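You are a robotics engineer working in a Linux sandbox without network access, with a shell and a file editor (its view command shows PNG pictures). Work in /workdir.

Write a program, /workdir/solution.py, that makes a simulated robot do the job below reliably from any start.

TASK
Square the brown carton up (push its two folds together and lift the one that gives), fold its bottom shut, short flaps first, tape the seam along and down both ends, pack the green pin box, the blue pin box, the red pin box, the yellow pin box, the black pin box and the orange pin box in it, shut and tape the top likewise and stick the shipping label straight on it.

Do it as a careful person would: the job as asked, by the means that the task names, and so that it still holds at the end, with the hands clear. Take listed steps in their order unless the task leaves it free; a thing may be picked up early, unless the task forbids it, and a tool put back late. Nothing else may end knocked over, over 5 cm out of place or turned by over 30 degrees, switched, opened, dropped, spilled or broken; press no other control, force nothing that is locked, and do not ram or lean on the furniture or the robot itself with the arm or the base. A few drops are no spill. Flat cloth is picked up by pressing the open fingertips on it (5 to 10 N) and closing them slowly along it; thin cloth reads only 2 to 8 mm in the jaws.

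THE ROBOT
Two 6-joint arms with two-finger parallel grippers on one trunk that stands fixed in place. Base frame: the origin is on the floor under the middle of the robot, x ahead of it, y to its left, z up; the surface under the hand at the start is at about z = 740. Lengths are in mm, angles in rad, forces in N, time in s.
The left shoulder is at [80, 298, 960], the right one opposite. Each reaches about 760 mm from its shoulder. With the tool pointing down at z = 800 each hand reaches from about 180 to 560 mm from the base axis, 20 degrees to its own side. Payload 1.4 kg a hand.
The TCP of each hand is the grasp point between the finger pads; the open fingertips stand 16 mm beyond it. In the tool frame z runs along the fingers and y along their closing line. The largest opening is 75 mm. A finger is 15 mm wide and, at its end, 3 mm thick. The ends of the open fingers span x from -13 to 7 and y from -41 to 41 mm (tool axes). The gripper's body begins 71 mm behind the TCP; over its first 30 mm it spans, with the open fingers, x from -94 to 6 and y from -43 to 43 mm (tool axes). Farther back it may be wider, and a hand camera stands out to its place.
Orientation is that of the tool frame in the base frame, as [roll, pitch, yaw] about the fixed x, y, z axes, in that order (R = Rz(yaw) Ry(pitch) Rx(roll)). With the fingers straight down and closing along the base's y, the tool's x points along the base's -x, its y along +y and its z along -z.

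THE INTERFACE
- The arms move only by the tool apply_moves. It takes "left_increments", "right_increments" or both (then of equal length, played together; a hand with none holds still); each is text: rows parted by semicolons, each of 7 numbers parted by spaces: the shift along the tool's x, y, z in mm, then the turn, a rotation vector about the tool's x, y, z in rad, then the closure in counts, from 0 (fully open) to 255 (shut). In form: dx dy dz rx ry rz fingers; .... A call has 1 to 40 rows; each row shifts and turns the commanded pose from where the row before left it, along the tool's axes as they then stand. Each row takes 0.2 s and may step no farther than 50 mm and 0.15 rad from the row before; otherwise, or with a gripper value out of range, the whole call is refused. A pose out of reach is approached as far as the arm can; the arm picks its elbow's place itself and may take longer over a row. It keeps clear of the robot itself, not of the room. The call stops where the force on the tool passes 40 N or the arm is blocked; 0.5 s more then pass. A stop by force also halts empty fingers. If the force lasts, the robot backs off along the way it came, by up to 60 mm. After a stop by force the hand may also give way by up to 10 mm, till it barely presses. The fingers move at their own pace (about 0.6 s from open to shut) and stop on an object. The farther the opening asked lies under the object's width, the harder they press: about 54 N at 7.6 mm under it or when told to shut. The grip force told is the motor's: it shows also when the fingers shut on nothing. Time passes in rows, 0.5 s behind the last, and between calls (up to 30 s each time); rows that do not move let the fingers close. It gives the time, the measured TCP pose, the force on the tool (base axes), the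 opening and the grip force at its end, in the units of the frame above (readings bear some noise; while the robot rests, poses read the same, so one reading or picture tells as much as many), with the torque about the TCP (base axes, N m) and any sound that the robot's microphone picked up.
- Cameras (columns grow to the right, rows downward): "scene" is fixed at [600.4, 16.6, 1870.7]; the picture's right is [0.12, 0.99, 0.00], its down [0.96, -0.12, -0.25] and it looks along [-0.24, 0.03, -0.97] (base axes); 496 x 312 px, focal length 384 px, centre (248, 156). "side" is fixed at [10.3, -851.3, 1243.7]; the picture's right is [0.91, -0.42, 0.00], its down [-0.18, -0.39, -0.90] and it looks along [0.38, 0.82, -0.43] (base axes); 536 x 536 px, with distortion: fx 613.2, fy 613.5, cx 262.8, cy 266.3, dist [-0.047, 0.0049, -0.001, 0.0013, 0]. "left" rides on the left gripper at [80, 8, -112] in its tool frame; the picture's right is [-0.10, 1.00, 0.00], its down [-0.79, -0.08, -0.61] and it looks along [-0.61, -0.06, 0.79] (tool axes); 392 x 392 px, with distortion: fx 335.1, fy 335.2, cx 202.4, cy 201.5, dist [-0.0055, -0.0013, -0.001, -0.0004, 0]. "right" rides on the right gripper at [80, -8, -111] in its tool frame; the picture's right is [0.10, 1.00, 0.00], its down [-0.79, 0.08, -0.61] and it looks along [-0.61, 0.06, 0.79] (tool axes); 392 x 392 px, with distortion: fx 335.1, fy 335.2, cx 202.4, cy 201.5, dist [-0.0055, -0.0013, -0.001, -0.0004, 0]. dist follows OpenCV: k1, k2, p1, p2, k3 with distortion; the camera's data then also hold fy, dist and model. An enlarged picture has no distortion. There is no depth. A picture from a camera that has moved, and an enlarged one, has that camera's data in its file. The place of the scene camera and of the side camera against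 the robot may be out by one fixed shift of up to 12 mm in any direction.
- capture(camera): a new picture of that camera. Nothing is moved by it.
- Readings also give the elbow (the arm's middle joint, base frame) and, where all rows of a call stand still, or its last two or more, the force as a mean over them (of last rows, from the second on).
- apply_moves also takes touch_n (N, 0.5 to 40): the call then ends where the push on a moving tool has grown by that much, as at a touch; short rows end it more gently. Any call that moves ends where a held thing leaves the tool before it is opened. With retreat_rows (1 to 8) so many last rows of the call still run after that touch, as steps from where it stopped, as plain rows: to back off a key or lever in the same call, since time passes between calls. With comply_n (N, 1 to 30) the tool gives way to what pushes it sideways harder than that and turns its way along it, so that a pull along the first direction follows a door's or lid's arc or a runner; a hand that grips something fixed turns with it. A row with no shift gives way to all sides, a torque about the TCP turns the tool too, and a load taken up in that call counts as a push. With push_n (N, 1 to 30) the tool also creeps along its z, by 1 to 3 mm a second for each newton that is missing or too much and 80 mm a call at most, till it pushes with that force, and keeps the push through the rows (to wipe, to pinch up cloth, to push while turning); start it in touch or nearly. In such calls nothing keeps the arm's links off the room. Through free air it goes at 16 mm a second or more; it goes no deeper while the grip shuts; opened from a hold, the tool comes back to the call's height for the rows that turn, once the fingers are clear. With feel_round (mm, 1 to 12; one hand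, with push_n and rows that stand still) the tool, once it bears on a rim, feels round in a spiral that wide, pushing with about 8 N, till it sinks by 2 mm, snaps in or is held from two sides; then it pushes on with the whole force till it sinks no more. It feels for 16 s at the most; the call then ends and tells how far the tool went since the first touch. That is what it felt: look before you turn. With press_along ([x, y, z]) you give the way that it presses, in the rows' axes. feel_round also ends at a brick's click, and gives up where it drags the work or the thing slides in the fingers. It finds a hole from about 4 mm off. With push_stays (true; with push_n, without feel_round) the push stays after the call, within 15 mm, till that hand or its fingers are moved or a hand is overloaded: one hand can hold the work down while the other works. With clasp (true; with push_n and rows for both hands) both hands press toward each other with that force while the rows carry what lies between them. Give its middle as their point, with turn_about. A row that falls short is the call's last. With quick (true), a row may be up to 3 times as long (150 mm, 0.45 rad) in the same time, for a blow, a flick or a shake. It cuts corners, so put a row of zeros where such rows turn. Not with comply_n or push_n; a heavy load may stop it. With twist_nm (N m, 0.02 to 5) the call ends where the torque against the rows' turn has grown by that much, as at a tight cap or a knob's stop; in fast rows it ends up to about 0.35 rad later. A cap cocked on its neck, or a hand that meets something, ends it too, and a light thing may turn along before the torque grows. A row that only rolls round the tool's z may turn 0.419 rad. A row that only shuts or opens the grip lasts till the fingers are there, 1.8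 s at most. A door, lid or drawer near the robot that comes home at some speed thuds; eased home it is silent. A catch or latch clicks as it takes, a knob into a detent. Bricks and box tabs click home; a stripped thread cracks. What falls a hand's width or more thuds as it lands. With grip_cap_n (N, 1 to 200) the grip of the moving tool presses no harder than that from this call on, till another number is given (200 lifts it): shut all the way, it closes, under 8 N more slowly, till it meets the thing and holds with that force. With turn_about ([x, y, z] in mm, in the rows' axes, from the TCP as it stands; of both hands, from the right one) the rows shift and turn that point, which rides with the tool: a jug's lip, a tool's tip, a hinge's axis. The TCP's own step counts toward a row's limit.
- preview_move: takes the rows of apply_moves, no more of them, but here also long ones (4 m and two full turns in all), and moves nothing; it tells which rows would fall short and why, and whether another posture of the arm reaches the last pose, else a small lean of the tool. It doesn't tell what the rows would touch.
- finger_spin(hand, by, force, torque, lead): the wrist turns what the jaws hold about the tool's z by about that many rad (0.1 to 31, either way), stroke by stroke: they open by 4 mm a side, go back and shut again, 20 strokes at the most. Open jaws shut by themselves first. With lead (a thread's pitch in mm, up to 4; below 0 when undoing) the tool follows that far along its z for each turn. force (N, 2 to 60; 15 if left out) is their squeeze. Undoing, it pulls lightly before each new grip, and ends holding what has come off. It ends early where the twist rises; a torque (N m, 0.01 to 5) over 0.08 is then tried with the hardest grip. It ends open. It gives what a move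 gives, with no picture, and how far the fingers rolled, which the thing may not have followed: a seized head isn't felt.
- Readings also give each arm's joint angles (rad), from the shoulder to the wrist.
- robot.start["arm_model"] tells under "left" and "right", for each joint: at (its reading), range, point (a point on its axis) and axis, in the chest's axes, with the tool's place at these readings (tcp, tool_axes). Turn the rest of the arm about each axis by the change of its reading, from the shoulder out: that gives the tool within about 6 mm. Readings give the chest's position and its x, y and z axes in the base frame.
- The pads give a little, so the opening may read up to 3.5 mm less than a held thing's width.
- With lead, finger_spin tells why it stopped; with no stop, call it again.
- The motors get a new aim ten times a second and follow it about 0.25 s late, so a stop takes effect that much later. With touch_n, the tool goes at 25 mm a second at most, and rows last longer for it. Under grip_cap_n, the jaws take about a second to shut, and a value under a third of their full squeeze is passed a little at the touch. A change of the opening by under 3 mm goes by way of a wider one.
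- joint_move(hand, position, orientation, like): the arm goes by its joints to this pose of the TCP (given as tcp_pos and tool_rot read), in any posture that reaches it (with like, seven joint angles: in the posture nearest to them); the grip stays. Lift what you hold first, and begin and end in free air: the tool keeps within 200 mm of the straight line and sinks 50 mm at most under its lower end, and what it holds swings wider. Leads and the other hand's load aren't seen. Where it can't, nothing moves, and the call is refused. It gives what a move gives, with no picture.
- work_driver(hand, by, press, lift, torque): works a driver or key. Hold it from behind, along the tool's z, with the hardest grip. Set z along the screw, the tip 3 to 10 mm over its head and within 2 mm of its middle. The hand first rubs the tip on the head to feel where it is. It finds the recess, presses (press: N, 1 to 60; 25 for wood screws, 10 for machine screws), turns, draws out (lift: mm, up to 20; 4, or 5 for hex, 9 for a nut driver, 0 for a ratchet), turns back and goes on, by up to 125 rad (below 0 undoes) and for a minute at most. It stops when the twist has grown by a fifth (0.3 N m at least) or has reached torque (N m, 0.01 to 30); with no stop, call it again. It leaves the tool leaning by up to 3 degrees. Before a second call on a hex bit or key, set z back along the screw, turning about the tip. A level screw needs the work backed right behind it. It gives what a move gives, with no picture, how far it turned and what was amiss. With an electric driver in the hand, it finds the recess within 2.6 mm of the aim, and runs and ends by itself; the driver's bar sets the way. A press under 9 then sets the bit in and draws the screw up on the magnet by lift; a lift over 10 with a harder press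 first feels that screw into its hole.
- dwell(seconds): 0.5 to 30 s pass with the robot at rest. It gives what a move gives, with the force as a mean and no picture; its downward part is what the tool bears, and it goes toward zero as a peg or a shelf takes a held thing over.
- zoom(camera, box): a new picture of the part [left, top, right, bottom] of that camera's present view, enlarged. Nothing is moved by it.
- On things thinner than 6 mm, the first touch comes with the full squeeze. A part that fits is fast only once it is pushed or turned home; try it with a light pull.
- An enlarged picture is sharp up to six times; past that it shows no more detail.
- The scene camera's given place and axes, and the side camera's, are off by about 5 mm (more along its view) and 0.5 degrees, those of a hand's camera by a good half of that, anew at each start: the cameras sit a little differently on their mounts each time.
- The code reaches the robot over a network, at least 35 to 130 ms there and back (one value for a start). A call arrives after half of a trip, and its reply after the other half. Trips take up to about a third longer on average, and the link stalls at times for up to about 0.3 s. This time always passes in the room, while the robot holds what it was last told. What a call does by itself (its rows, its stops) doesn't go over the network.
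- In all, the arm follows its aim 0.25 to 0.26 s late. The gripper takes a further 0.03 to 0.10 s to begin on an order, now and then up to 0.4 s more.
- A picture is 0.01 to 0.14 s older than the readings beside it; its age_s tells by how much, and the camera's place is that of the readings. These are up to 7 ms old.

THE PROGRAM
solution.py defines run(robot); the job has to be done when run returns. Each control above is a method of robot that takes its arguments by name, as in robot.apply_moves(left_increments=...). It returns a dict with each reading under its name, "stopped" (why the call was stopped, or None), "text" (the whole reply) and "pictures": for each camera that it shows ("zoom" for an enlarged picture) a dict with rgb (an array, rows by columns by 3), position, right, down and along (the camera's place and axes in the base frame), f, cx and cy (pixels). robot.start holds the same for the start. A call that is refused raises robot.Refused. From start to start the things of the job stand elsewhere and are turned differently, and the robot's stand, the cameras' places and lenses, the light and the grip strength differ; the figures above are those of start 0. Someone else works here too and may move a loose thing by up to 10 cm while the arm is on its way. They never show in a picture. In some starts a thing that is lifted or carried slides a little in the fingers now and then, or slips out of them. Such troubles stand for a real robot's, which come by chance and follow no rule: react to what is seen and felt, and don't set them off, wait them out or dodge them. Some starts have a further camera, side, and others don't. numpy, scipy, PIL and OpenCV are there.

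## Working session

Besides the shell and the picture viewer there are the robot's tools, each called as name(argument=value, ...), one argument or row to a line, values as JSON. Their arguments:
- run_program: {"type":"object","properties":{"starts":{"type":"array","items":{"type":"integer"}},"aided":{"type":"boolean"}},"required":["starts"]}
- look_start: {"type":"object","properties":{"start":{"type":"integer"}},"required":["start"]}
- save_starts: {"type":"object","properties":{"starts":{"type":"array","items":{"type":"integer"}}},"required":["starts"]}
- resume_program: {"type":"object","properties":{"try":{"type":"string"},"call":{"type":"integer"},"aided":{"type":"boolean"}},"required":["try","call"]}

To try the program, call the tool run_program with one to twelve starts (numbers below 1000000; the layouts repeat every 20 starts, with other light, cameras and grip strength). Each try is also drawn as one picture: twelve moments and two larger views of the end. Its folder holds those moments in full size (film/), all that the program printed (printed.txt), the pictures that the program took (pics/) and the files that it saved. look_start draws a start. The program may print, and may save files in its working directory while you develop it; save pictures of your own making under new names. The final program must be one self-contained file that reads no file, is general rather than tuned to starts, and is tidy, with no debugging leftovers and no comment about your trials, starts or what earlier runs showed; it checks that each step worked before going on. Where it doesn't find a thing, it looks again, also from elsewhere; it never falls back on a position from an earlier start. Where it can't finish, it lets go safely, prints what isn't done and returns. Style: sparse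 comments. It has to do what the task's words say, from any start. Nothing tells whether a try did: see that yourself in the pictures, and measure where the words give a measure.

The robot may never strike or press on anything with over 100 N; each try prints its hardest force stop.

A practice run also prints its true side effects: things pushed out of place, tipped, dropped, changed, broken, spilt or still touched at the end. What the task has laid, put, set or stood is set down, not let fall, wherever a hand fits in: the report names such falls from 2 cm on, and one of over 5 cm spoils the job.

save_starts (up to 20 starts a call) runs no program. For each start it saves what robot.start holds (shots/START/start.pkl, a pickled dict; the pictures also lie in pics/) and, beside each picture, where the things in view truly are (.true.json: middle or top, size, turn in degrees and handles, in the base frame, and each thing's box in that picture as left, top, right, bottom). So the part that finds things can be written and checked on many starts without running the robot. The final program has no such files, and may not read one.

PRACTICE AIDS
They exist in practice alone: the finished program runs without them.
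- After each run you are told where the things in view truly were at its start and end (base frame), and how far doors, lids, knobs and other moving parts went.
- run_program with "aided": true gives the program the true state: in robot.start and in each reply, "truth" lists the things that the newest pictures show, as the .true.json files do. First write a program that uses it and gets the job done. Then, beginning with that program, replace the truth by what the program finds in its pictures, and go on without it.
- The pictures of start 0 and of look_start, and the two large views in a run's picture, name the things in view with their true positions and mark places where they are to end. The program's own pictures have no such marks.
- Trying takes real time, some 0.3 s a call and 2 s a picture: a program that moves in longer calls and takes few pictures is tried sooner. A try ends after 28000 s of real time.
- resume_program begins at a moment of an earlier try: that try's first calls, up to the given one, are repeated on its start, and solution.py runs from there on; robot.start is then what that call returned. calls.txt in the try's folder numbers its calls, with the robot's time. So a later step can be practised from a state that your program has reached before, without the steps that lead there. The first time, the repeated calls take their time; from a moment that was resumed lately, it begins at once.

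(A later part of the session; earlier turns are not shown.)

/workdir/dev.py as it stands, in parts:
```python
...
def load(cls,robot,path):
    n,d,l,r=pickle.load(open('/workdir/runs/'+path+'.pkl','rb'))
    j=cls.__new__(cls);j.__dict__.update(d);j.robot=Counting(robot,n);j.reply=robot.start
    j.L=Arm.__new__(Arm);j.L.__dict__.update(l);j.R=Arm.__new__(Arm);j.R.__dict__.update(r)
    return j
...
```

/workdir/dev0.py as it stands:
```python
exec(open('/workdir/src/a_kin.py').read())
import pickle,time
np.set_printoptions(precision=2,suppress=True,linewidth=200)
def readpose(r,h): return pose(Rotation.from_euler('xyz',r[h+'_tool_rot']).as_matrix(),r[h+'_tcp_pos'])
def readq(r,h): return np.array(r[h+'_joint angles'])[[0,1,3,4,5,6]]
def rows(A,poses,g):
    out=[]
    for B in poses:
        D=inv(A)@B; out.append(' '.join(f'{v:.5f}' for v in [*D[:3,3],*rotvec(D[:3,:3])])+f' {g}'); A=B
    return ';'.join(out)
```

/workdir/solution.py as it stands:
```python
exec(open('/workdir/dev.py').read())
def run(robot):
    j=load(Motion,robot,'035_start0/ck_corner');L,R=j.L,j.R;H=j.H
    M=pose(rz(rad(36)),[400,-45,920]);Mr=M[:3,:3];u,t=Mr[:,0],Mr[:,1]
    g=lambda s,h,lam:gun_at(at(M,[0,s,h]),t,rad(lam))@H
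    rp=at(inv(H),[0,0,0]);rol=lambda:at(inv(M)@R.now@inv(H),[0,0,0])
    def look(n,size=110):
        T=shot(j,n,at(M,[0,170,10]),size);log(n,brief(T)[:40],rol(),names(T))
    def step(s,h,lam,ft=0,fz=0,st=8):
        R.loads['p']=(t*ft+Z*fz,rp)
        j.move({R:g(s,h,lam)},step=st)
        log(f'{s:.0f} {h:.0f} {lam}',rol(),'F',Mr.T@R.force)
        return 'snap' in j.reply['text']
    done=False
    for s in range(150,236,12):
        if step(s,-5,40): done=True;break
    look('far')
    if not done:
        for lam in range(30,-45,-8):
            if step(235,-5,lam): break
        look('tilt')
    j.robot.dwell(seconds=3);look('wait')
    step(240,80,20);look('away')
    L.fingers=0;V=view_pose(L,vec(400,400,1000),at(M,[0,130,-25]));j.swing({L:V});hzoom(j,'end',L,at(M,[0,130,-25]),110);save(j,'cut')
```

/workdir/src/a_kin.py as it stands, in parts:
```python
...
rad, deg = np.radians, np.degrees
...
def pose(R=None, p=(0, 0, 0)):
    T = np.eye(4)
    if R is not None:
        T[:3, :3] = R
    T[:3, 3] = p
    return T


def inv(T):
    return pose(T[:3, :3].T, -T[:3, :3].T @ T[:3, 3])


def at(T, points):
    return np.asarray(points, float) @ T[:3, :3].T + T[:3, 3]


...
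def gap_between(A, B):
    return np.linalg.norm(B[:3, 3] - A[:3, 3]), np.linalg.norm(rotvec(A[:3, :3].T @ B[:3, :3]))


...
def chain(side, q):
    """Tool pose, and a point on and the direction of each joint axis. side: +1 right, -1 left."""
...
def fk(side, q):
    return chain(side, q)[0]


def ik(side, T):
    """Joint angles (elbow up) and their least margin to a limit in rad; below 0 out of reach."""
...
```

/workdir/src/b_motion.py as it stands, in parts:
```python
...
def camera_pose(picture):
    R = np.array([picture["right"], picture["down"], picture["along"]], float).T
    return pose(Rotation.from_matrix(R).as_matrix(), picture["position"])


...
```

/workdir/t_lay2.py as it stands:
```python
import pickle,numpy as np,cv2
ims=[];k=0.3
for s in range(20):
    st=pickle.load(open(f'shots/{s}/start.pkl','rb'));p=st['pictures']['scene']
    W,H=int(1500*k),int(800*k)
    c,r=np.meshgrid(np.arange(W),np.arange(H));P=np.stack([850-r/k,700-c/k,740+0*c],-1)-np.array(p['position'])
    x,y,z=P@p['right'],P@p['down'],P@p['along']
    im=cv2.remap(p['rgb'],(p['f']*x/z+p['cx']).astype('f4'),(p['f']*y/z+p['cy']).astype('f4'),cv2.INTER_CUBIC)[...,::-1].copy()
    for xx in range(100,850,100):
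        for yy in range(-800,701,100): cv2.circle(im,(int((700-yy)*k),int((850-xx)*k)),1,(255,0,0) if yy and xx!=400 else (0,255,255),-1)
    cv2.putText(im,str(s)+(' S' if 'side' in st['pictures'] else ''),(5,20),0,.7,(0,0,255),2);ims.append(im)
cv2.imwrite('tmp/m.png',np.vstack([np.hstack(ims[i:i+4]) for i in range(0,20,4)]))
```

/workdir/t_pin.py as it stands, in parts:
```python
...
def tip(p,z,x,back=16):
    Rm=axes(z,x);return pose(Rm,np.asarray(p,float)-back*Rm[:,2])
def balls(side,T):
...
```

View /workdir/tmp/all_scene.png

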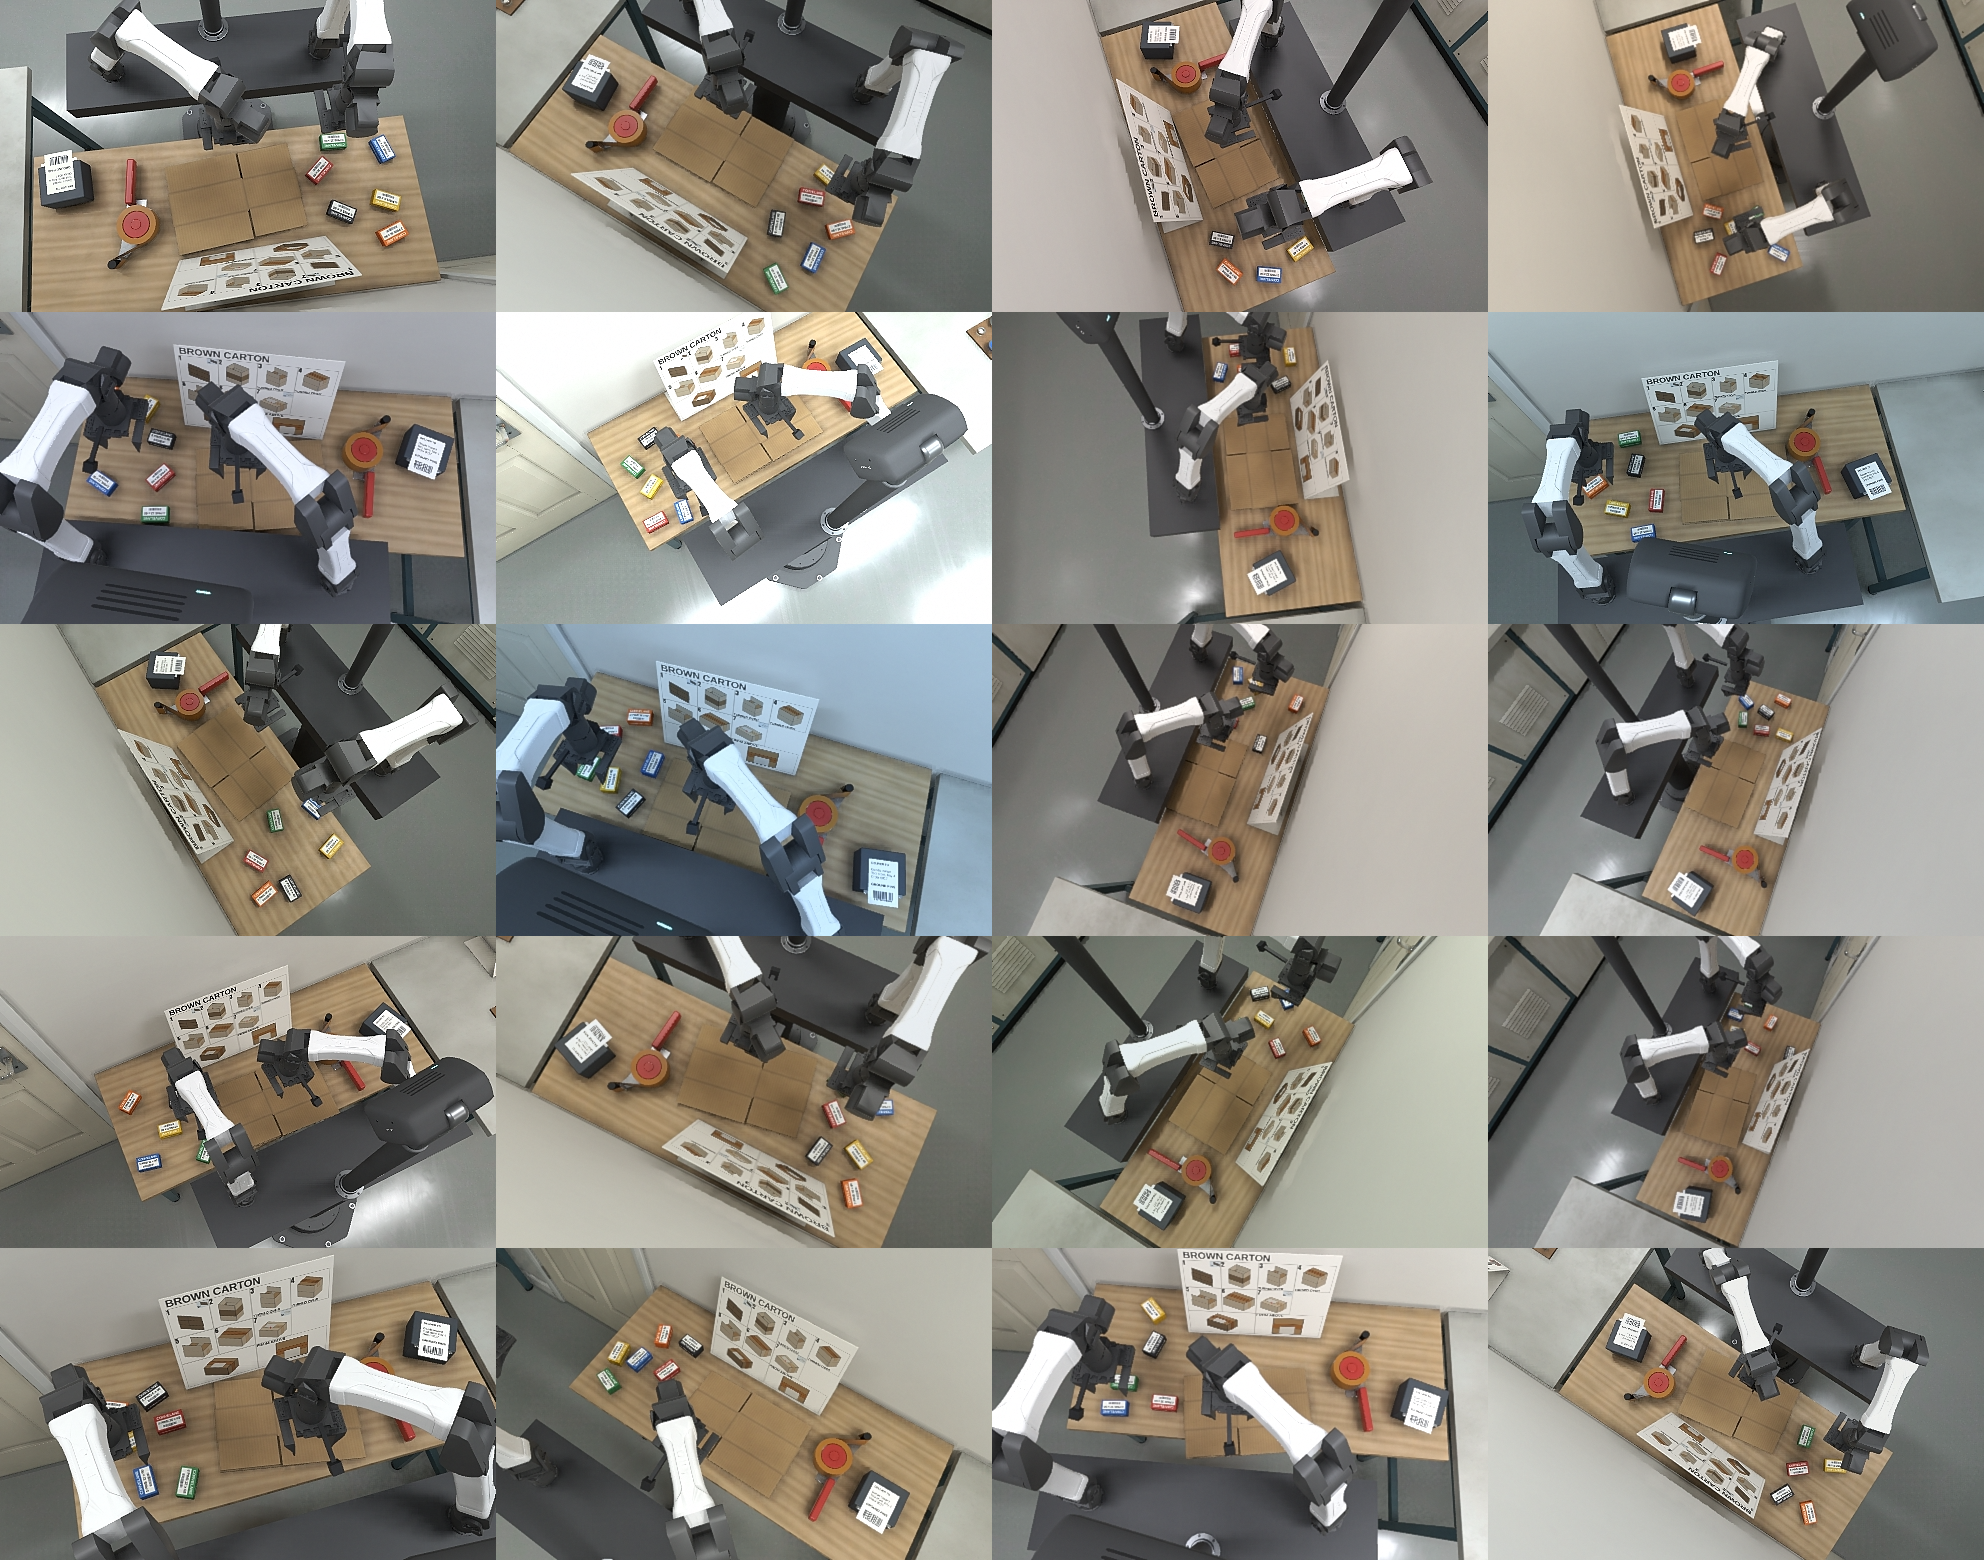

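```bash
cd /workdir; python3 t_lay.py; python3 t_lay2.py; python3 - <<'EOF'
import pickle,numpy as np
for s,uv in((0,(213,32)),(2,(340,104)),(5,(335,206)),(6,(162,106))):
    p=pickle.load(open(f'/workdir/shots/{s}/start.pkl','rb'))['pictures']['scene']
    d=np.array(p['right'])*(uv[0]-p['cx'])/p['f']+np.array(p['down'])*(uv[1]-p['cy'])/p['f']+p['along'];c=np.array(p['position'])
    print(s,c,(c+d*(895-c[2])/d[2]).round())
EOF
```

```text
0 carton 435,86,-84
1 carton 378,80,-90
2 carton 334,56,-86
3 carton 375,85,-90
4 carton 304,-27,-82
5 carton 375,85,-90
6 carton 339,-93,-90
7 carton 379,-47,-93
8 carton 432,64,-84
9 carton 302,130,-90
10 
11 carton 397,26,-92
12 carton 329,134,-94
13 carton 358,127,-81
14 carton 325,35,-90
15 carton 321,-110,-84
16 carton 439,57,-100
17 
18 carton 333,-2,-82
19 carton 390,115,-81
0 [ 600.4   16.6 1870.7] [-21. -10. 895.]
2 [ 422.2  319.9 1826.5] [-19.   7. 895.]
5 [ -70.4  347.9 2159.8] [-23.   8. 895.]
6 [ 222.7 -571.5 2183.2] [-28.  -4. 895.]
```

View /workdir/tmp/m.png

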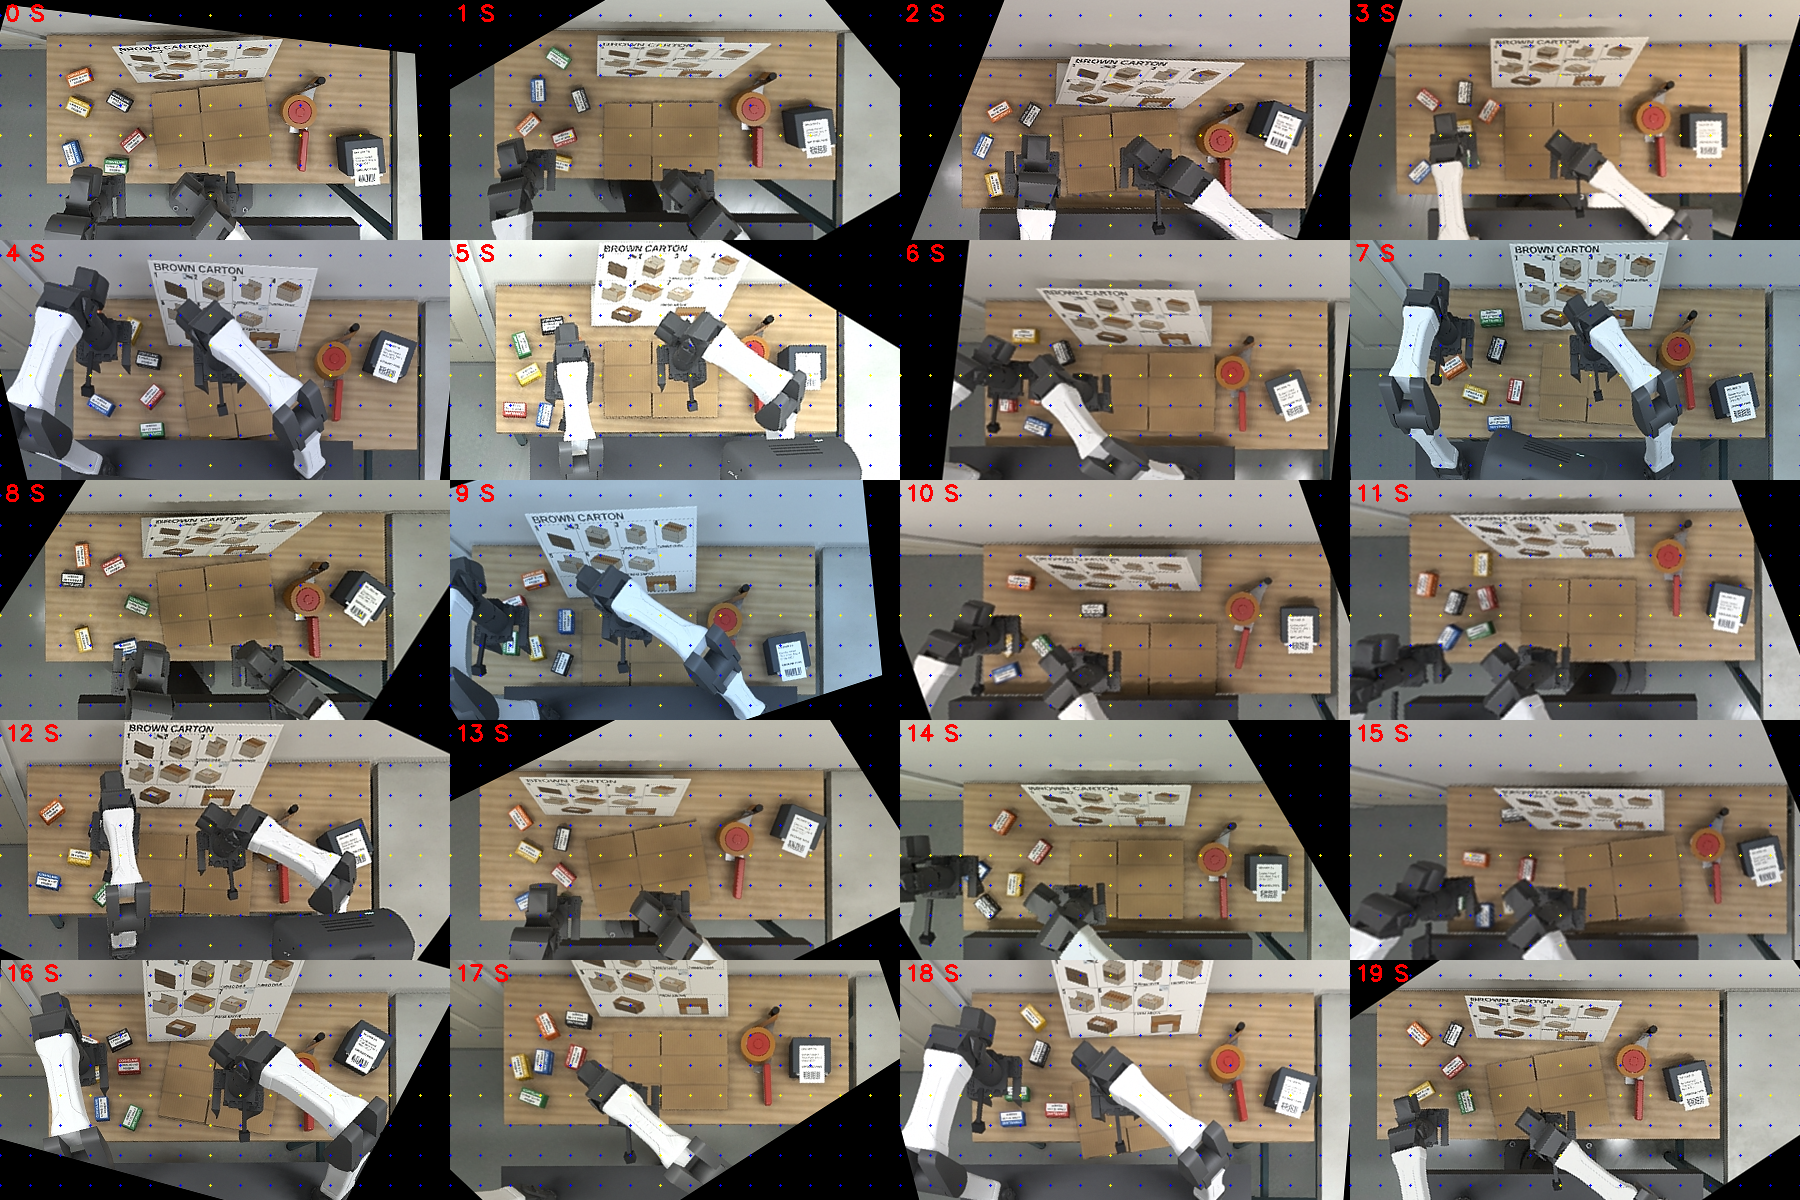

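```bash
cd /workdir
cat runs/004_start0/solution.py; cat t_ba.py; cat t_fit.py; ls runs/004_start9/ runs/004_start9/pics | head -50
```

```text
exec(open('/workdir/dev0.py').read())
def run(robot):
    rng=np.random.default_rng(1)
    st=robot.start
    S={'left':-1,'right':1}
    cmd={h:readpose(st,h) for h in S}
    data=[]
    def goq(h,q):
        q0=ik(S[h],cmd[h])[0]
        n=int(np.ceil(max(abs(q-q0).max()/0.06,1)))
        P=[fk(S[h],q0+(q-q0)*(i+1)/n) for i in range(n)]
        for i in range(0,n,40):
            r=robot.apply_moves(**{h+'_increments':rows(cmd[h],P[i:i+40],0)})
            cmd[h]=P[i:i+40][-1]
            if r['stopped']: print(r['stopped'])
        return r,q0
    data.append(('scene',st['pictures']['scene'],st.get('truth')))
    for h,o in [('left','right'),('right','left')]:
        s=S[h]
        goq(o,ik(S[o],pose(rz(-0.6*S[o])@DOWN,[250,-480*S[o],960]))[0])
        p=st['pictures'][h]
        C=inv(readpose(st,h))@pose(np.array([p['right'],p['down'],p['along']]).T,p['position'])
        k=0
        while k<22:
            tcp=rng.uniform([250,-300,860],[450,300,1080]);tcp[1]=-s*rng.uniform(-100,400)
            tgt=vec(rng.uniform(480,600),rng.uniform(-80,200),rng.uniform(740,880))
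            R=rz(rng.uniform(-2,2))@ry(rng.uniform(-1,0.4))@rx(rng.uniform(-1,1))@DOWN
            T=pose(R,tcp);cam=T@C
            if np.dot(unit(tgt-cam[:3,3]),unit(cam[:3,2]-0.12*cam[:3,1]))<0.98: continue
            q,m=ik(s,T)
            if m<0.1 or at(T,[[-94,0,-80],[80,0,-112],[0,0,-166]])[:,2].min()<880: continue
            q0=ik(s,cmd[h])[0]
            if min(fk(s,q0+(q-q0)*u)[2,3] for u in np.linspace(0,1,10))<830 or max(fk(s,q0+(q-q0)*u)[0,3] for u in np.linspace(0,1,10))>490: continue
            r,q0=goq(h,q)
            pic=robot.capture(camera=h)
            data.append((h,pic['pictures'][h],pic.get('truth'),{a:b for a,b in r.items() if a not in('text','pictures','truth')},q,q0))
            k+=1
    pickle.dump(data,open('cal.pkl','wb'))
exec(open('/workdir/dev0.py').read())
import sys,itertools
from scipy.sparse import lil_matrix
run=sys.argv[1]
D=pickle.load(open(f'runs/{run}/cal.pkl','rb'))
things={}
for d in D:
    for t in d[2] or []: things[t['name']+(str(t['centre']) if t['name']=='pin box' else '')]=t
for k,t in things.items():
    if 'gun' in k or 'leaf' in k or 'feeder' in k or 'top flap' in k: print({a:b for a,b in t.items() if a!='box'})
V=D[1:]
def campose(p): return pose(np.array([p['right'],p['down'],p['along']]).T,p['position'])
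def K(p): return np.array([[p['f'],0,p['cx']],[0,p.get('fy',p['f']),p['cy']],[0,0,1]])
masks={}
for h in ['left','right']:
    g=np.array([cv2.cvtColor(v[1]['rgb'],cv2.COLOR_RGB2GRAY) for v in V if v[0]==h])
    m=(np.percentile(g,75,axis=0)<110).astype(np.uint8)
    masks[h]=1-cv2.dilate(m,np.ones((9,9),np.uint8))
cv2.imwrite('tmp/mask.png',np.hstack([masks['left'],masks['right']])*255)
sift=cv2.SIFT_create(contrastThreshold=0.02,enable_precise_upscale=True)
F=[]
for v in V:
    p=v[1];g=cv2.cvtColor(p['rgb'],cv2.COLOR_RGB2GRAY)
    kp,de=sift.detectAndCompute(g,masks[v[0]])
    de=np.sqrt(de/de.sum(1,keepdims=True))
    uv=np.array([k.pt for k in kp])+float(sys.argv[2])
    F.append((cv2.undistortPoints(uv[:,None],K(p),p['dist'])[:,0],de))
par={}
def find(a):
    while par.setdefault(a,a)!=a: a=par[a]
    return a
bf=cv2.BFMatcher()
for i,j in itertools.combinations(range(len(V)),2):
    ms=[m[0] for m in bf.knnMatch(F[i][1],F[j][1],2) if m[0].distance<0.75*m[1].distance]
    if len(ms)<12: continue
    a=F[i][0][[m.queryIdx for m in ms]];b=F[j][0][[m.trainIdx for m in ms]]
    E,inl=cv2.findEssentialMat(a,b,np.eye(3),cv2.RANSAC,0.999,0.8/335)
    if inl is None or inl.sum()<12: continue
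    for m,o in zip(ms,inl[:,0]):
        if o: par[find((i,m.queryIdx))]=find((j,m.trainIdx))
tr={}
for a in list(par): tr.setdefault(find(a),[]).append(a)
tracks=[t for t in tr.values() if len(t)>=3 and len({a[0] for a in t})==len(t)]
print('tracks',len(tracks))
C0=np.array([campose(v[1]) for v in V])
oi=np.array([a[0] for t in tracks for a in t]);op=np.array([k for k,t in enumerate(tracks) for a in t]);uv=np.array([F[a[0]][0][a[1]] for t in tracks for a in t])
def tri(C):
    d=np.einsum('nij,nj->ni',C[oi,:3,:3],np.c_[uv,np.ones(len(uv))]);d/=np.linalg.norm(d,axis=1)[:,None]
    M=np.eye(3)-d[:,:,None]*d[:,None,:]
    A=np.zeros((len(tracks),3,3));b=np.zeros((len(tracks),3))
    np.add.at(A,op,M);np.add.at(b,op,np.einsum('nij,nj->ni',M,C[oi,:3,3]))
    return np.linalg.solve(A+1e-9*np.eye(3),b[...,None])[...,0]
# truth boxes
bx=[]
for i,v in enumerate(V):
    for t in v[2]:
        if t['name'] in('pin box','shipping label') and 'box' in t and min(t['box'])>1 and max(t['box'])<390:
            Cn=np.array([[a,b_,c] for a in(-.5,.5) for b_ in (-.5,.5) for c in (-.5,.5)])*t['size']
            bx.append((i,Cn@rz(rad(t['yaw'])).T+t['centre'],np.array(t['box'],float)))
n=len(V)
def cams(x):
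    C=C0.copy();x=x.reshape(n,6)
    C[:,:3,:3]=Rotation.from_rotvec(x[:,:3]).as_matrix()@C0[:,:3,:3];C[:,:3,3]+=x[:,3:]
    return C
def resid(C,P):
    Xc=np.einsum('nji,nj->ni',C[oi,:3,:3],P[op]-C[oi,:3,3])
    return (Xc[:,:2]/Xc[:,2:]-uv)*335,Xc
x=np.zeros(n*6);P=tri(C0)
def boxres(C,i,Xw,b):
    Xc=at(inv(C),Xw);u=Xc[:,:2]/Xc[:,2:]*335.1+[202.4,201.5]
    return np.r_[u.min(0),u.max(0)]-b
for it,sc in enumerate([20]*6+[5]*6+[1.5]*8+[.5]*15):
    C=cams(x);r,Xc=resid(C,P)
    e=np.linalg.norm(r,axis=1);w=1/(1+(e/sc)**2)*(Xc[:,2]>30)
    Jx=np.zeros((len(uv),2,3));Jx[:,0,0]=Jx[:,1,1]=335/Xc[:,2];Jx[:,:,2]=-335*Xc[:,:2]/Xc[:,2:]**2
    Jp=Jx@C[oi,:3,:3].transpose(0,2,1)
    d=P[op]-C[oi,:3,3]
    Jc=np.concatenate([np.cross(Jp,d[:,None,:]),-Jp],2)
    Hpp=np.zeros((len(P),3,3))+1e-4*np.eye(3);gp=np.zeros((len(P),3));np.add.at(Hpp,op,w[:,None,None]*Jp.transpose(0,2,1)@Jp);np.add.at(gp,op,w[:,None]*np.einsum('nij,ni->nj',Jp,r))
    Hcc=np.zeros((n,6,6));gc=np.zeros((n,6));np.add.at(Hcc,oi,w[:,None,None]*Jc.transpose(0,2,1)@Jc);np.add.at(gc,oi,w[:,None]*np.einsum('nij,ni->nj',Jc,r))
    pw=np.array([1/.1]*3+[1/30]*3)**2*.1
    Hcc+=np.diag(pw);gc+=pw*x.reshape(n,6)
    bres=[]
    for i,Xw,b in bx:
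        r0=boxres(C[i],i,Xw,b);J=np.zeros((4,6));bres+=list(r0)
        for k in range(6):
            dd=np.zeros(6);dd[k]=1e-4
            J[:,k]=(boxres(pose(rot(dd[:3])@C[i,:3,:3],C[i,:3,3]+dd[3:]),i,Xw,b)-r0)/1e-4
        ww=.2/(1+(r0/max(sc,1.5))**2);Hcc[i]+=J.T@(ww[:,None]*J);gc[i]+=J.T@(ww*r0)
    W=np.zeros((len(P),n,6,3));W[op,oi]=w[:,None,None]*Jc.transpose(0,2,1)@Jp
    W=W.reshape(len(P),n*6,3);Hi=np.linalg.inv(Hpp);WH=W@Hi
    import scipy.linalg
    S=scipy.linalg.block_diag(*Hcc)-np.einsum('pik,pjk->ij',WH,W,optimize=True)
    dx=-np.linalg.solve(S,gc.ravel()-np.einsum('pik,pk->i',WH,gp))
    P=P-np.einsum('pij,pj->pi',Hi,gp+np.einsum('pik,i->pk',W,dx));x=x+dx
print('med px',np.median(e),'inl',(e<1).mean(),'box',np.median(np.abs(bres)),len(bx))
cov=np.sqrt(np.diag(np.linalg.inv(S))).reshape(n,6)*.3
C=cams(x)
out=[]
for i,v in enumerate(V):
    T=readpose(v[3],v[0]);Tt=C[i]@inv(C0[i])@T
    k=((oi==i)&(e<1)).sum()
    if i%2==0: print(v[0],k,'q',deg(readq(v[3],v[0])).round(),'rot',deg(rotvec(Tt[:3,:3]@T[:3,:3].T)),'tcp',(Tt[:3,3]-T[:3,3]).round(1),'sd',deg(cov[i,:3].max()).round(2))
    out.append((v[0],k,v[3],v[4],v[5],C0[i],C[i],cov[i]))
pickle.dump((out,P),open(f'tmp/ba_{run}.pkl','wb'))
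exec(open('/workdir/dev0.py').read())
import sys
S={'left':-1,'right':1}
def gravity(s,q):
    T,P,A=chain(s,q)
    pts=[(P[1]+P[2])/2,(P[2]+P[3])/2,P[3],P[4],at(T,[-44,0,-90])]
    ms=[1.3,1.0,.45,.4,.7];first=[1,2,3,4,5]
    tau=np.zeros(6)
    for p,m,f in zip(pts,ms,first):
        for j in range(f+1): tau[j]+=np.dot(np.cross((p-P[j])/1000,[0,0,-9.81*m]),A[j])
    return tau
for run in ['004_start0','004_start9']:
    out,P=pickle.load(open(f'tmp/ba_{run}.pkl','rb'))
    out=[o for o in out if o[1]>35]
    G=[gravity(S[o[0]],ik(S[o[0]],readpose(o[2],o[0]))[0]) for o in out]
    for name,use in [('off',[1,0,0,0,0]),('off+mount',[1,1,0,0,0]),('+flex',[1,1,1,0,0]),('+lash',[1,1,1,1,0]),('+scale',[1,1,1,0,1]),('+all',[1,1,1,1,1])]:
        def res(x,show=False):
            r=[];Gg=pose(rot(x[:3]),x[3:6]);sc=1+x[6]
            for o,g in zip(out,G):
                s=S[o[0]];y=x[7:].reshape(2,5,6)[(s+1)//2]*np.array(use)[:,None]
                T=readpose(o[2],o[0]);q=ik(s,T)[0]
                M=inv(T)@o[5]
                F=fk(s,q+y[0]+y[2]*g+y[3]*np.sign(o[3]-o[4])+y[4]*(q-[0,0,1.6,1,1.57,0]))@M@pose(rot(y[1,:3]),y[1,3:]*500)
                C=Gg@o[6];C[:3,3]=(C[:3,3]-[500,0,800])*sc+[500,0,800]
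                tip=inv(M)[:3,3]
                r.append(np.r_[rotvec(C[:3,:3]@F[:3,:3].T)*300,at(C,tip)-at(F,tip)])
            r=np.array(r)
            if show: return r
            return np.r_[r.ravel(),x[7:]*np.tile(np.repeat([10,100,100,30,30],6),2),x[:7]*1e-3]
        s=least_squares(res,np.zeros(67),loss='soft_l1',max_nfev=15)
        r=res(s.x,True)
        print(run,name,len(out),'rot deg',deg(np.sqrt((r[:,:3]**2).sum(1).mean())/300).round(2),'pos',np.sqrt((r[:,3:]**2).sum(1).mean()).round(2),'gauge',deg(s.x[:3]),s.x[6].round(4))
        if name in('+flex','+all'): print(deg(s.x[7:].reshape(2,5,6)).transpose(1,0,2).reshape(5,12))
    # stiffness: cmd - read in joint space
    e=np.array([deg(o[3]-ik(S[o[0]],readpose(o[2],o[0]))[0])*np.sign(o[3]-o[4]) for o in out]);print('lag',e.mean(0),e.std(0))
runs/004_start9/:
cal.pkl
calls.txt
film.png
printed.txt
solution.pyls: cannot access 'runs/004_start9/pics': No such file or directory
```

```bash
cd /workdir; cat > t_ba2.py <<'EOF'
import sys,pickle,itertools,time
for f in('a_kin','b_motion'): exec(open(f'/workdir/src/{f}.py').read())
np.set_printoptions(precision=2,suppress=True,linewidth=200)
def Kof(p): return np.array([[p['f'],0,p['cx']],[0,p.get('fy',p['f']),p['cy']],[0,0,1]])
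def gravity(s,q):
    T,P,A=chain(s,q)
    pts=[(P[1]+P[2])/2,(P[2]+P[3])/2,P[3],P[4],at(T,[-44,0,-90])]
    ms=[1.3,1.0,.45,.4,.7];tau=np.zeros(6)
    for f,(p,m) in enumerate(zip(pts,ms),1):
        for j in range(f+1): tau[j]+=np.dot(np.cross((p-P[j])/1000,[0,0,-9.81*m]),A[j])
    return tau
def load(run):
    D=pickle.load(open(f'runs/{run}/cal.pkl','rb'));V=[]
    for d in D[1:]:
        h=d[0];s=1 if h=='right' else -1;r=d[3]
        T=pose(Rotation.from_euler('xyz',r[h+'_tool_rot']).as_matrix(),r[h+'_tcp_pos'])
        q=np.array(r[h+'_joint angles'])[[0,1,3,4,5,6]]
        V.append(dict(s=s,pic=d[1],q=q,T=T,qi=ik(s,T)[0],mount=inv(T)@camera_pose(d[1]),way=np.sign(d[4]-d[5]),g=gravity(s,q),truth=d[2],cmd=d[4]))
    return V
def tracks_of(V):
    sift=cv2.SIFT_create(contrastThreshold=0.02,enable_precise_upscale=True);F=[]
    masks={}
    for s in(-1,1):
        g=np.array([cv2.cvtColor(v['pic']['rgb'],cv2.COLOR_RGB2GRAY) for v in V if v['s']==s])
        masks[s]=1-cv2.dilate((np.percentile(g,75,axis=0)<110).astype(np.uint8),np.ones((9,9),np.uint8))
    for v in V:
        p=v['pic'];kp,de=sift.detectAndCompute(cv2.cvtColor(p['rgb'],cv2.COLOR_RGB2GRAY),masks[v['s']])
        F.append((cv2.undistortPoints(np.array([k.pt for k in kp])[:,None]+.5,Kof(p),np.array(p['dist']))[:,0],np.sqrt(de/de.sum(1,keepdims=True))))
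    par={}
    def find(a):
        while par.setdefault(a,a)!=a: a=par[a]
        return a
    bf=cv2.BFMatcher()
    for i,j in itertools.combinations(range(len(V)),2):
        ms=[m[0] for m in bf.knnMatch(F[i][1],F[j][1],2) if m[0].distance<0.75*m[1].distance]
        if len(ms)<12: continue
        E,inl=cv2.findEssentialMat(F[i][0][[m.queryIdx for m in ms]],F[j][0][[m.trainIdx for m in ms]],np.eye(3),cv2.RANSAC,0.999,0.8/335)
        if inl is None or inl.sum()<12: continue
        for m,o in zip(ms,inl[:,0]):
            if o: par[find((i,m.queryIdx))]=find((j,m.trainIdx))
    tr={}
    for a in list(par): tr.setdefault(find(a),[]).append(a)
    T=[t for t in tr.values() if len(t)>=3 and len({a[0] for a in t})==len(t)]
    return np.array([a[0] for t in T for a in t]),np.array([k for k,t in enumerate(T) for a in t]),np.array([F[a[0]][0][a[1]] for t in T for a in t])
def solve(V,oi,op,uv,terms,own=0.0,verbose=True):
    # per arm: len(terms)*6 joint params + 6 mount ; per view: 6 joint slack
    n=len(V);k=len(terms)*6+6;N=2*k+(6*n if own else 0);B=np.zeros((n,12,N))
    for i,v in enumerate(V):
        o=(v['s']>0)*k
        for m,(f,sd) in enumerate(terms): B[i,:6,o+6*m:o+6*m+6]=np.diag(f(v)*sd)
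        B[i,6:,o+k-6:o+k]=np.diag([.005]*3+[2.5]*3)
        if own: B[i,:6,2*k+6*i:2*k+6*i+6]=np.eye(6)*own
    x=np.zeros(N);npt=op.max()+1;P=None
    for it,sc in enumerate([30]*4+[10]*4+[3]*4+[1]*5+[.5]*6):
        y=B@x;C=[];S=[]
        for v,d in zip(V,y):
            T,pts,w=chain(v['s'],v['q']+d[:6]);c=T@v['mount']@pose(rot(d[6:9]),d[9:]);C.append(c)
            R=c[:3,:3].T;S.append(np.vstack([np.c_[w,np.cross(pts,w)],np.c_[R,np.cross(c[:3,3],R)],np.c_[0*R,R]]))
        C=np.array(C);S=np.array(S);R,c=C[oi,:3,:3],C[oi,:3,3]
        if P is None:
            d=np.einsum('nij,nj->ni',R,np.c_[uv,np.ones(len(uv))]);d/=np.linalg.norm(d,axis=1)[:,None];M=np.eye(3)-d[:,:,None]*d[:,None,:]
            A=np.zeros((npt,3,3));b=np.zeros((npt,3));np.add.at(A,op,M);np.add.at(b,op,np.einsum('nij,nj->ni',M,c));P=np.linalg.solve(A+1e-9*np.eye(3),b[...,None])[...,0]
        Xc=np.einsum('nji,nj->ni',R,P[op]-c);r=(Xc[:,:2]/Xc[:,2:]-uv)*335;e=np.linalg.norm(r,axis=1)
        w=(Xc[:,2]>50)/(1+(e/sc)**2)/max(sc,.5)**2
        Jx=np.zeros((len(uv),2,3));Jx[:,0,0]=Jx[:,1,1]=335/Xc[:,2];Jx[:,:,2]=-335*Xc[:,:2]/Xc[:,2:]**2
        Jp=Jx@R.transpose(0,2,1);Jt=-np.concatenate([np.cross(P[op][:,None],Jp),Jp],2)
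        J=Jt@(S.transpose(0,2,1)@B)[oi]
        Hp=np.zeros((npt,3,3))+1e-5*np.eye(3);gp=np.zeros((npt,3));W=np.zeros((npt,N,3))
        np.add.at(Hp,op,w[:,None,None]*Jp.transpose(0,2,1)@Jp);np.add.at(gp,op,w[:,None]*np.einsum('nij,ni->nj',Jp,r));np.add.at(W,op,w[:,None,None]*J.transpose(0,2,1)@Jp)
        Jw=(J*w[:,None,None]).reshape(-1,N);Hi=np.linalg.inv(Hp);WH=W@Hi
        H=Jw.T@J.reshape(-1,N)+np.eye(N)-np.tensordot(WH,W,([0,2],[0,2]))
        dx=-np.linalg.solve(H,Jw.T@r.ravel()+x-np.einsum('pik,pk->i',WH,gp))
        P=P-np.einsum('pij,pj->pi',Hi,gp+np.einsum('pik,i->pk',W,dx));x=x+dx
    bres=[]
    for v,c in zip(V,C):
        for t in v['truth'] or []:
            if t['name']=='pin box' and 'box' in t and min(t['box'])>1 and max(t['box'])<390:
                Xc=at(inv(c),np.array(list(itertools.product((-.5,.5),repeat=3)))*t['size']@rz(rad(t['yaw'])).T+t['centre']);u=Xc[:,:2]/Xc[:,2:]*335.1+[202.4,201.5]
                bres.append((np.r_[u.min(0),u.max(0)]-t['box']))
    print('med px %.2f inl %.2f'%(np.median(e),(e<1).mean()),'box px rms',np.sqrt(np.mean(np.square(bres))).round(2),len(bres))
    if verbose:
        for m,(f,sd) in enumerate(terms): print('   ',*[deg(x[o+6*m:o+6*m+6]*sd) for o in(0,k)])
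        print('    mount',*[x[o+k-6:o+k]*([.29]*3+[2.5]*3) for o in(0,k)])
    return x,B,C,P,e
OFF=(lambda v:np.ones(6),.04);FLEX=(lambda v:v['g'],.003);LASH=(lambda v:np.tanh(v['g']/.05),.005);WAY=(lambda v:v['way'],.003);SCALE=(lambda v:v['q']-[0,0,1.6,1,1.57,0],.01)
if __name__=='__main__':
    for run in sys.argv[1:]:
        V=load(run);t=time.time()
        try: oi,op,uv=pickle.load(open(f'tmp/tr_{run}.pkl','rb'))
        except: oi,op,uv=tracks_of(V);pickle.dump((oi,op,uv),open(f'tmp/tr_{run}.pkl','wb'))
        print(run,op.max(),len(oi),time.time()-t,np.bincount(oi),'fk err',np.max([gap_between(fk(v['s'],v['q']),v['T']) for v in V],0))
        for name,terms in(('off',[OFF]),('flex',[OFF,FLEX]),('lash',[OFF,FLEX,LASH]),('way',[OFF,FLEX,LASH,WAY]),('scale',[OFF,FLEX,LASH,WAY,SCALE])):
            print(name,end=' ');solve(V,oi,op,uv,terms,verbose=name in('off','scale'))
EOF
time python3 t_ba2.py 004_start0 004_start9
```

```text
004_start0 801 4772 163.55340147018433 [ 69  34  79  85  78 122  56 113  69  62  73 117 112 166 103 145 109 134 118  59  60 121 120 124 106 165 139 120  98 132  76 131  43  91 166  76 228 147 127 160 168  79  50 142] fk err [0.79 0.  ]
off med px 0.97 inl 0.51 box px rms nan 0
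    [0.58 0.41 0.08 0.23 2.46 1.86] [-0.09  0.48 -0.08  0.37 -0.62 -1.74]
    mount [ 0.16  0.26  0.25 -3.17  2.04 -2.14] [-0.14 -0.07 -0.23 -0.05  0.37  3.62]
flex med px 0.84 inl 0.55 box px rms nan 0
lash med px 0.82 inl 0.56 box px rms nan 0
way med px 0.53 inl 0.73 box px rms nan 0
scale med px 0.49 inl 0.74 box px rms nan 0
    [ 0.76 -0.05  0.53  0.37  2.43  1.74] [ 0.04 -0.59  1.33  0.34 -0.57 -1.54]
    [ 0.   -0.02 -0.07  0.39  0.33  0.  ] [ 0.    0.26 -0.35  0.43 -0.01 -0.  ]
    [0.   0.07 0.01 0.15 0.08 0.  ] [ 0.   -0.04  0.02  0.22  0.09 -0.  ]
    [-0.15 -0.08 -0.08 -0.06 -0.09 -0.05] [-0.17 -0.05 -0.05 -0.03  0.02 -0.09]
    [-0.01  0.54 -0.06 -0.21 -0.08 -0.09] [-0.03 -2.04 -0.14  0.   -0.16  0.11]
    mount [-0.02  0.14  0.05 -1.68 -0.42  1.36] [-0.26 -0.12 -0.23  0.91 -1.21  5.11]
004_start9 609 3564 78.42508459091187 [ 41  37  45  20  36  81  32  50  58  36  46  68  28  96  84  44 108  52  58  14  91 112  84  79 133 153 109  42 124 127  71  54  46  74 144  18 194 144 112 131 152 102  84 150] fk err [0.69 0.  ]
off med px 0.99 inl 0.50 box px rms nan 0
    [-2.53  1.17  0.59  5.37  0.81  0.11] [ 1.73  0.6   0.33  0.09 -0.91  3.8 ]
    mount [ 0.31  0.12  0.1  -1.69  0.17  1.02] [-0.27 -0.11 -0.21 -1.08  1.47 -1.48]
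flex med px 0.82 inl 0.56 box px rms nan 0
lash med px 0.74 inl 0.59 box px rms nan 0
way med px 0.46 inl 0.75 box px rms nan 0
scale med px 0.44 inl 0.77 box px rms nan 0
    [-2.35  1.47 -0.85  5.9   0.75  0.32] [ 1.81  0.7   0.09  0.   -1.07  3.74]
    [ 0.   -0.12  0.24  0.11  0.15 -0.  ] [ 0.    0.01  0.03  0.29 -0.06  0.  ]
    [ 0.    0.03 -0.01  0.11  0.01 -0.  ] [ 0.   -0.1   0.    0.01  0.11  0.  ]
    [-0.16 -0.09 -0.01 -0.02 -0.03 -0.04] [-0.16 -0.02 -0.01  0.   -0.   -0.1 ]
    [ 0.04  1.12 -0.15 -0.29 -0.66 -0.13] [ 0.    0.17 -0.06 -0.04 -0.17  0.16]
    mount [ 0.09 -0.04  0.05 -0.38 -2.66  5.62] [ 0.02 -0.22 -0.05 -0.91  1.84  1.8 ]
numpy/_core/fromnumeric.py:3860: RuntimeWarning: Mean of empty slice.
  return _methods._mean(a, axis=axis, dtype=dtype,
numpy/_core/_methods.py:144: RuntimeWarning: invalid value encountered in scalar divide
  ret = ret.dtype.type(ret / rcount)

real	4m30.273s
user	4m14.610s
sys	0m14.881s
```

```bash
cd /workdir
cat > t_views.py <<'EOF'
import sys,pickle
sys.argv=sys.argv[:1]
exec(open('t_ba2.py').read().split("if __name__")[0])
exec(open('t_pin.py').read().split("if __name__")[0].split("\n",2)[2])
rng=np.random.default_rng(3)
st=pickle.load(open('shots/0/start.pkl','rb'));A={-1:Arm('left',st),1:Arm('right',st)}
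h=rng.uniform(10,300,40);LEAF=np.c_[545+h*.42,rng.uniform(-190,220,40),740+h*.9]
BOX=np.c_[rng.uniform(260,560,10),rng.uniform(190,430,10),np.full(10,770)];LAB=np.c_[rng.uniform(330,440,6),rng.uniform(-560,-480,6),np.full(6,815)]
P=np.vstack([LEAF,BOX,LAB]);Nn=np.vstack([np.tile([-.9,0,.42],(40,1)),np.tile(Z,(16,1))]);n=len(P)
SD=np.tile(np.r_[[.02]*3,[.05]*3,[.005]*3,[2.]*3],2)
def info(s,q):
    T,pts,w=chain(s,q);c=T@A[s].mount;R=c[:3,:3].T
    S=np.vstack([np.c_[w,np.cross(pts,w)],np.c_[R,np.cross(c[:3,3],R)],np.c_[0*R,R]])
    Xc=at(inv(c),P);u=Xc[:,:2]/Xc[:,2:];d=c[:3,3]-P;dist=np.linalg.norm(d,axis=1)
    ok=(Xc[:,2]>120)&(abs(u[:,0])<.55)&(u[:,1]>-.57)&(u[:,1]<.2)&((d*Nn).sum(1)/dist>.6)&(dist<620)
    if ok[:40].sum()<14 and ok[40:].sum()<5: return None
    Jx=np.zeros((n,2,3));Jx[:,0,0]=Jx[:,1,1]=335/Xc[:,2];Jx[:,:,2]=-335*Xc[:,:2]/Xc[:,2:]**2
    Jp=(Jx@R)*ok[:,None,None];Jt=-np.concatenate([np.cross(P[:,None],Jp),Jp],2)@S.T
    J=np.zeros((n,2,24+3*n));o=12*(s>0);J[:,:,o:o+12]=Jt*SD[:12]
    for k in range(n): J[k,:,24+3*k:27+3*k]=Jp[k]
    J=J.reshape(2*n,-1)/.4;E=Jt[:,:,:6].reshape(-1,6)*rad(.06)/.4
    return J.T@J-J.T@E@np.linalg.solve(np.eye(6)+E.T@E,E.T@J)
cand={-1:[],1:[]}
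for s in(-1,1):
    while len(cand[s])<130:
        q=rng.uniform([-.6,-.9,.4,-.5,.4,-1.9],[1.3,1.3,2.6,1.45,2.7,1.9]);T=fk(s,q);B,m=balls(s,T)
        if m<.08 or abs(ik(s,T)[0]-q).max()>.01 or (B[:,2]-B[:,3]).min()<(915) and (B[8:,2]-B[8:,3]).min()<850: continue
        if (B[:,0]+B[:,3]-np.maximum(B[:,2]-740,0)*.42).max()>440 or (-s*B[:,1]-B[:,3]).min()<10 or ((B[8:,0]-B[8:,3]<160)&(B[8:,2]-B[8:,3]<930)).any() or abs(B[:,1]).max()>620: continue
        I=info(s,q)
        if I is not None: cand[s].append((q,I))
G=np.zeros((0,24+3*n))
for s in(-1,1):
    for p,z in(([350,-s*250,760],-Z),([420,-s*100,760],-Z+.3*X),([380,-s*130,860],s*Y-.6*Z+.4*X),([400,0,920],-Z+.5*X+s*.5*Y),([300,0,1050],X+s*Y-.4*Z)):
        T,pts,w=chain(s,ik(s,tip(p,z,-X))[0]);g=np.zeros((6,24+3*n));g[:,12*(s>0):12*(s>0)+6]=np.vstack([np.cross(w,T[:3,3]-pts).T,100*w.T])*SD[:6];G=np.vstack([G,g])
H=np.diag(np.r_[np.ones(24),np.full(3*n,1e-4)])
def cost(H): return np.trace(G@np.linalg.solve(H,G.T))/10
pick=[]
for k in range(16):
    s=(-1,1)[k%2];c=[cost(H+I+(1e-2*np.diag(np.r_[np.zeros(24),np.ones(3*n)]) if k<4 else 0)) for q,I in cand[s]];i=int(np.argmin(c));H=H+cand[s][i][1];pick.append((s,i))
for k in range(16):
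    s,i=pick[k];H=H-cand[s][i][1];c=[cost(H+I) if (s,m) not in pick[:k]+pick[k+1:] else 1e9 for m,(q,I) in enumerate(cand[s])];i=int(np.argmin(c));H=H+cand[s][i][1];pick[k]=(s,i)
print('rms',np.sqrt(cost(H)),np.sqrt(np.diag(G@np.linalg.solve(H,G.T))).reshape(-1,6).mean(0),deg(np.sqrt(np.diag(np.linalg.inv(H)))[:24]*SD))
for s,i in sorted(pick): q=cand[s][i][0];c=fk(s,q)@A[s].mount;print(s,q.round(2).tolist(),c[:3,3].round(),c[:3,2])
pickle.dump([(s,cand[s][i][0]) for s,i in pick],open('tmp/views.pkl','wb'))
EOF
time python3 t_views.py
```

```text
rms 1.1460616765203988 [0.5 0.6 0.6 0.2 0.3 0.4] [ 0.1  0.1  0.1  0.1  0.1  0.3  0.1  0.2  0.2 41.2 29.3 37.8  0.1  0.1  0.1  0.1  0.1  0.3  0.1  0.2  0.2 40.9 33.7 39.9]
-1 [0.53, 0.11, 2.42, -0.48, 2.16, -0.69] [336. 254. 942.] [ 0.9 -0.4 -0. ]
-1 [0.25, 0.63, 1.06, 1.31, 1.27, 0.38] [ 361.  167. 1072.] [ 0.6 -0.2 -0.7]
-1 [1.29, -0.42, 2.06, 1.15, 2.18, 1.67] [  57.   58. 1067.] [ 0.9  0.2 -0.3]
-1 [0.67, 0.41, 1.62, 1.43, 2.29, -0.65] [ 326.  214. 1118.] [ 0.2  0.1 -1. ]
-1 [1.19, -0.04, 2.48, 0.11, 2.64, -1.78] [ 248.  119. 1097.] [ 0.5 -0.2 -0.8]
-1 [0.75, -0.79, 2.22, 0.61, 1.66, 0.89] [ 110.  134. 1103.] [ 1.  -0.2  0. ]
-1 [-0.37, 0.18, 2.52, 0.48, 0.41, 0.6] [197. 272. 991.] [ 0.7 -0.4 -0.6]
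-1 [-0.46, 0.59, 1.19, 1.4, 0.49, 0.05] [ 341.  387. 1091.] [ 0.9 -0.4 -0.4]
1 [-0.22, 0.65, 1.25, 1.33, 0.84, -0.18] [ 355. -352. 1024.] [ 0.7  0.5 -0.5]
1 [1.1, -0.35, 2.2, 1.07, 2.2, 1.79] [ 109.  -54. 1014.] [ 0.8 -0.4 -0.3]
1 [0.01, -0.42, 2.37, 0.17, 0.85, 1.86] [ 265. -170. 1172.] [ 0.8  0.1 -0.6]
1 [-0.03, 0.55, 1.32, 1.25, 0.51, 1.41] [ 446. -203. 1173.] [ 0.2  0.4 -0.9]
1 [0.95, -0.19, 1.44, 1.2, 2.13, -1.61] [ 303. -192. 1319.] [ 0.3  0.5 -0.8]
1 [0.74, -0.1, 2.52, -0.11, 1.69, 0.72] [187. -90. 913.] [ 1.   0.3 -0.1]
1 [0.38, 0.36, 0.99, 1.37, 1.44, 0.37] [ 304. -153. 1158.] [ 0.8  0.3 -0.5]
1 [0.16, 0.14, 2.35, -0.5, 0.94, 0.25] [ 347. -202.  909.] [0.8 0.5 0.3]
real	0m17.001s
user	0m28.556s
sys	0m1.365s
```

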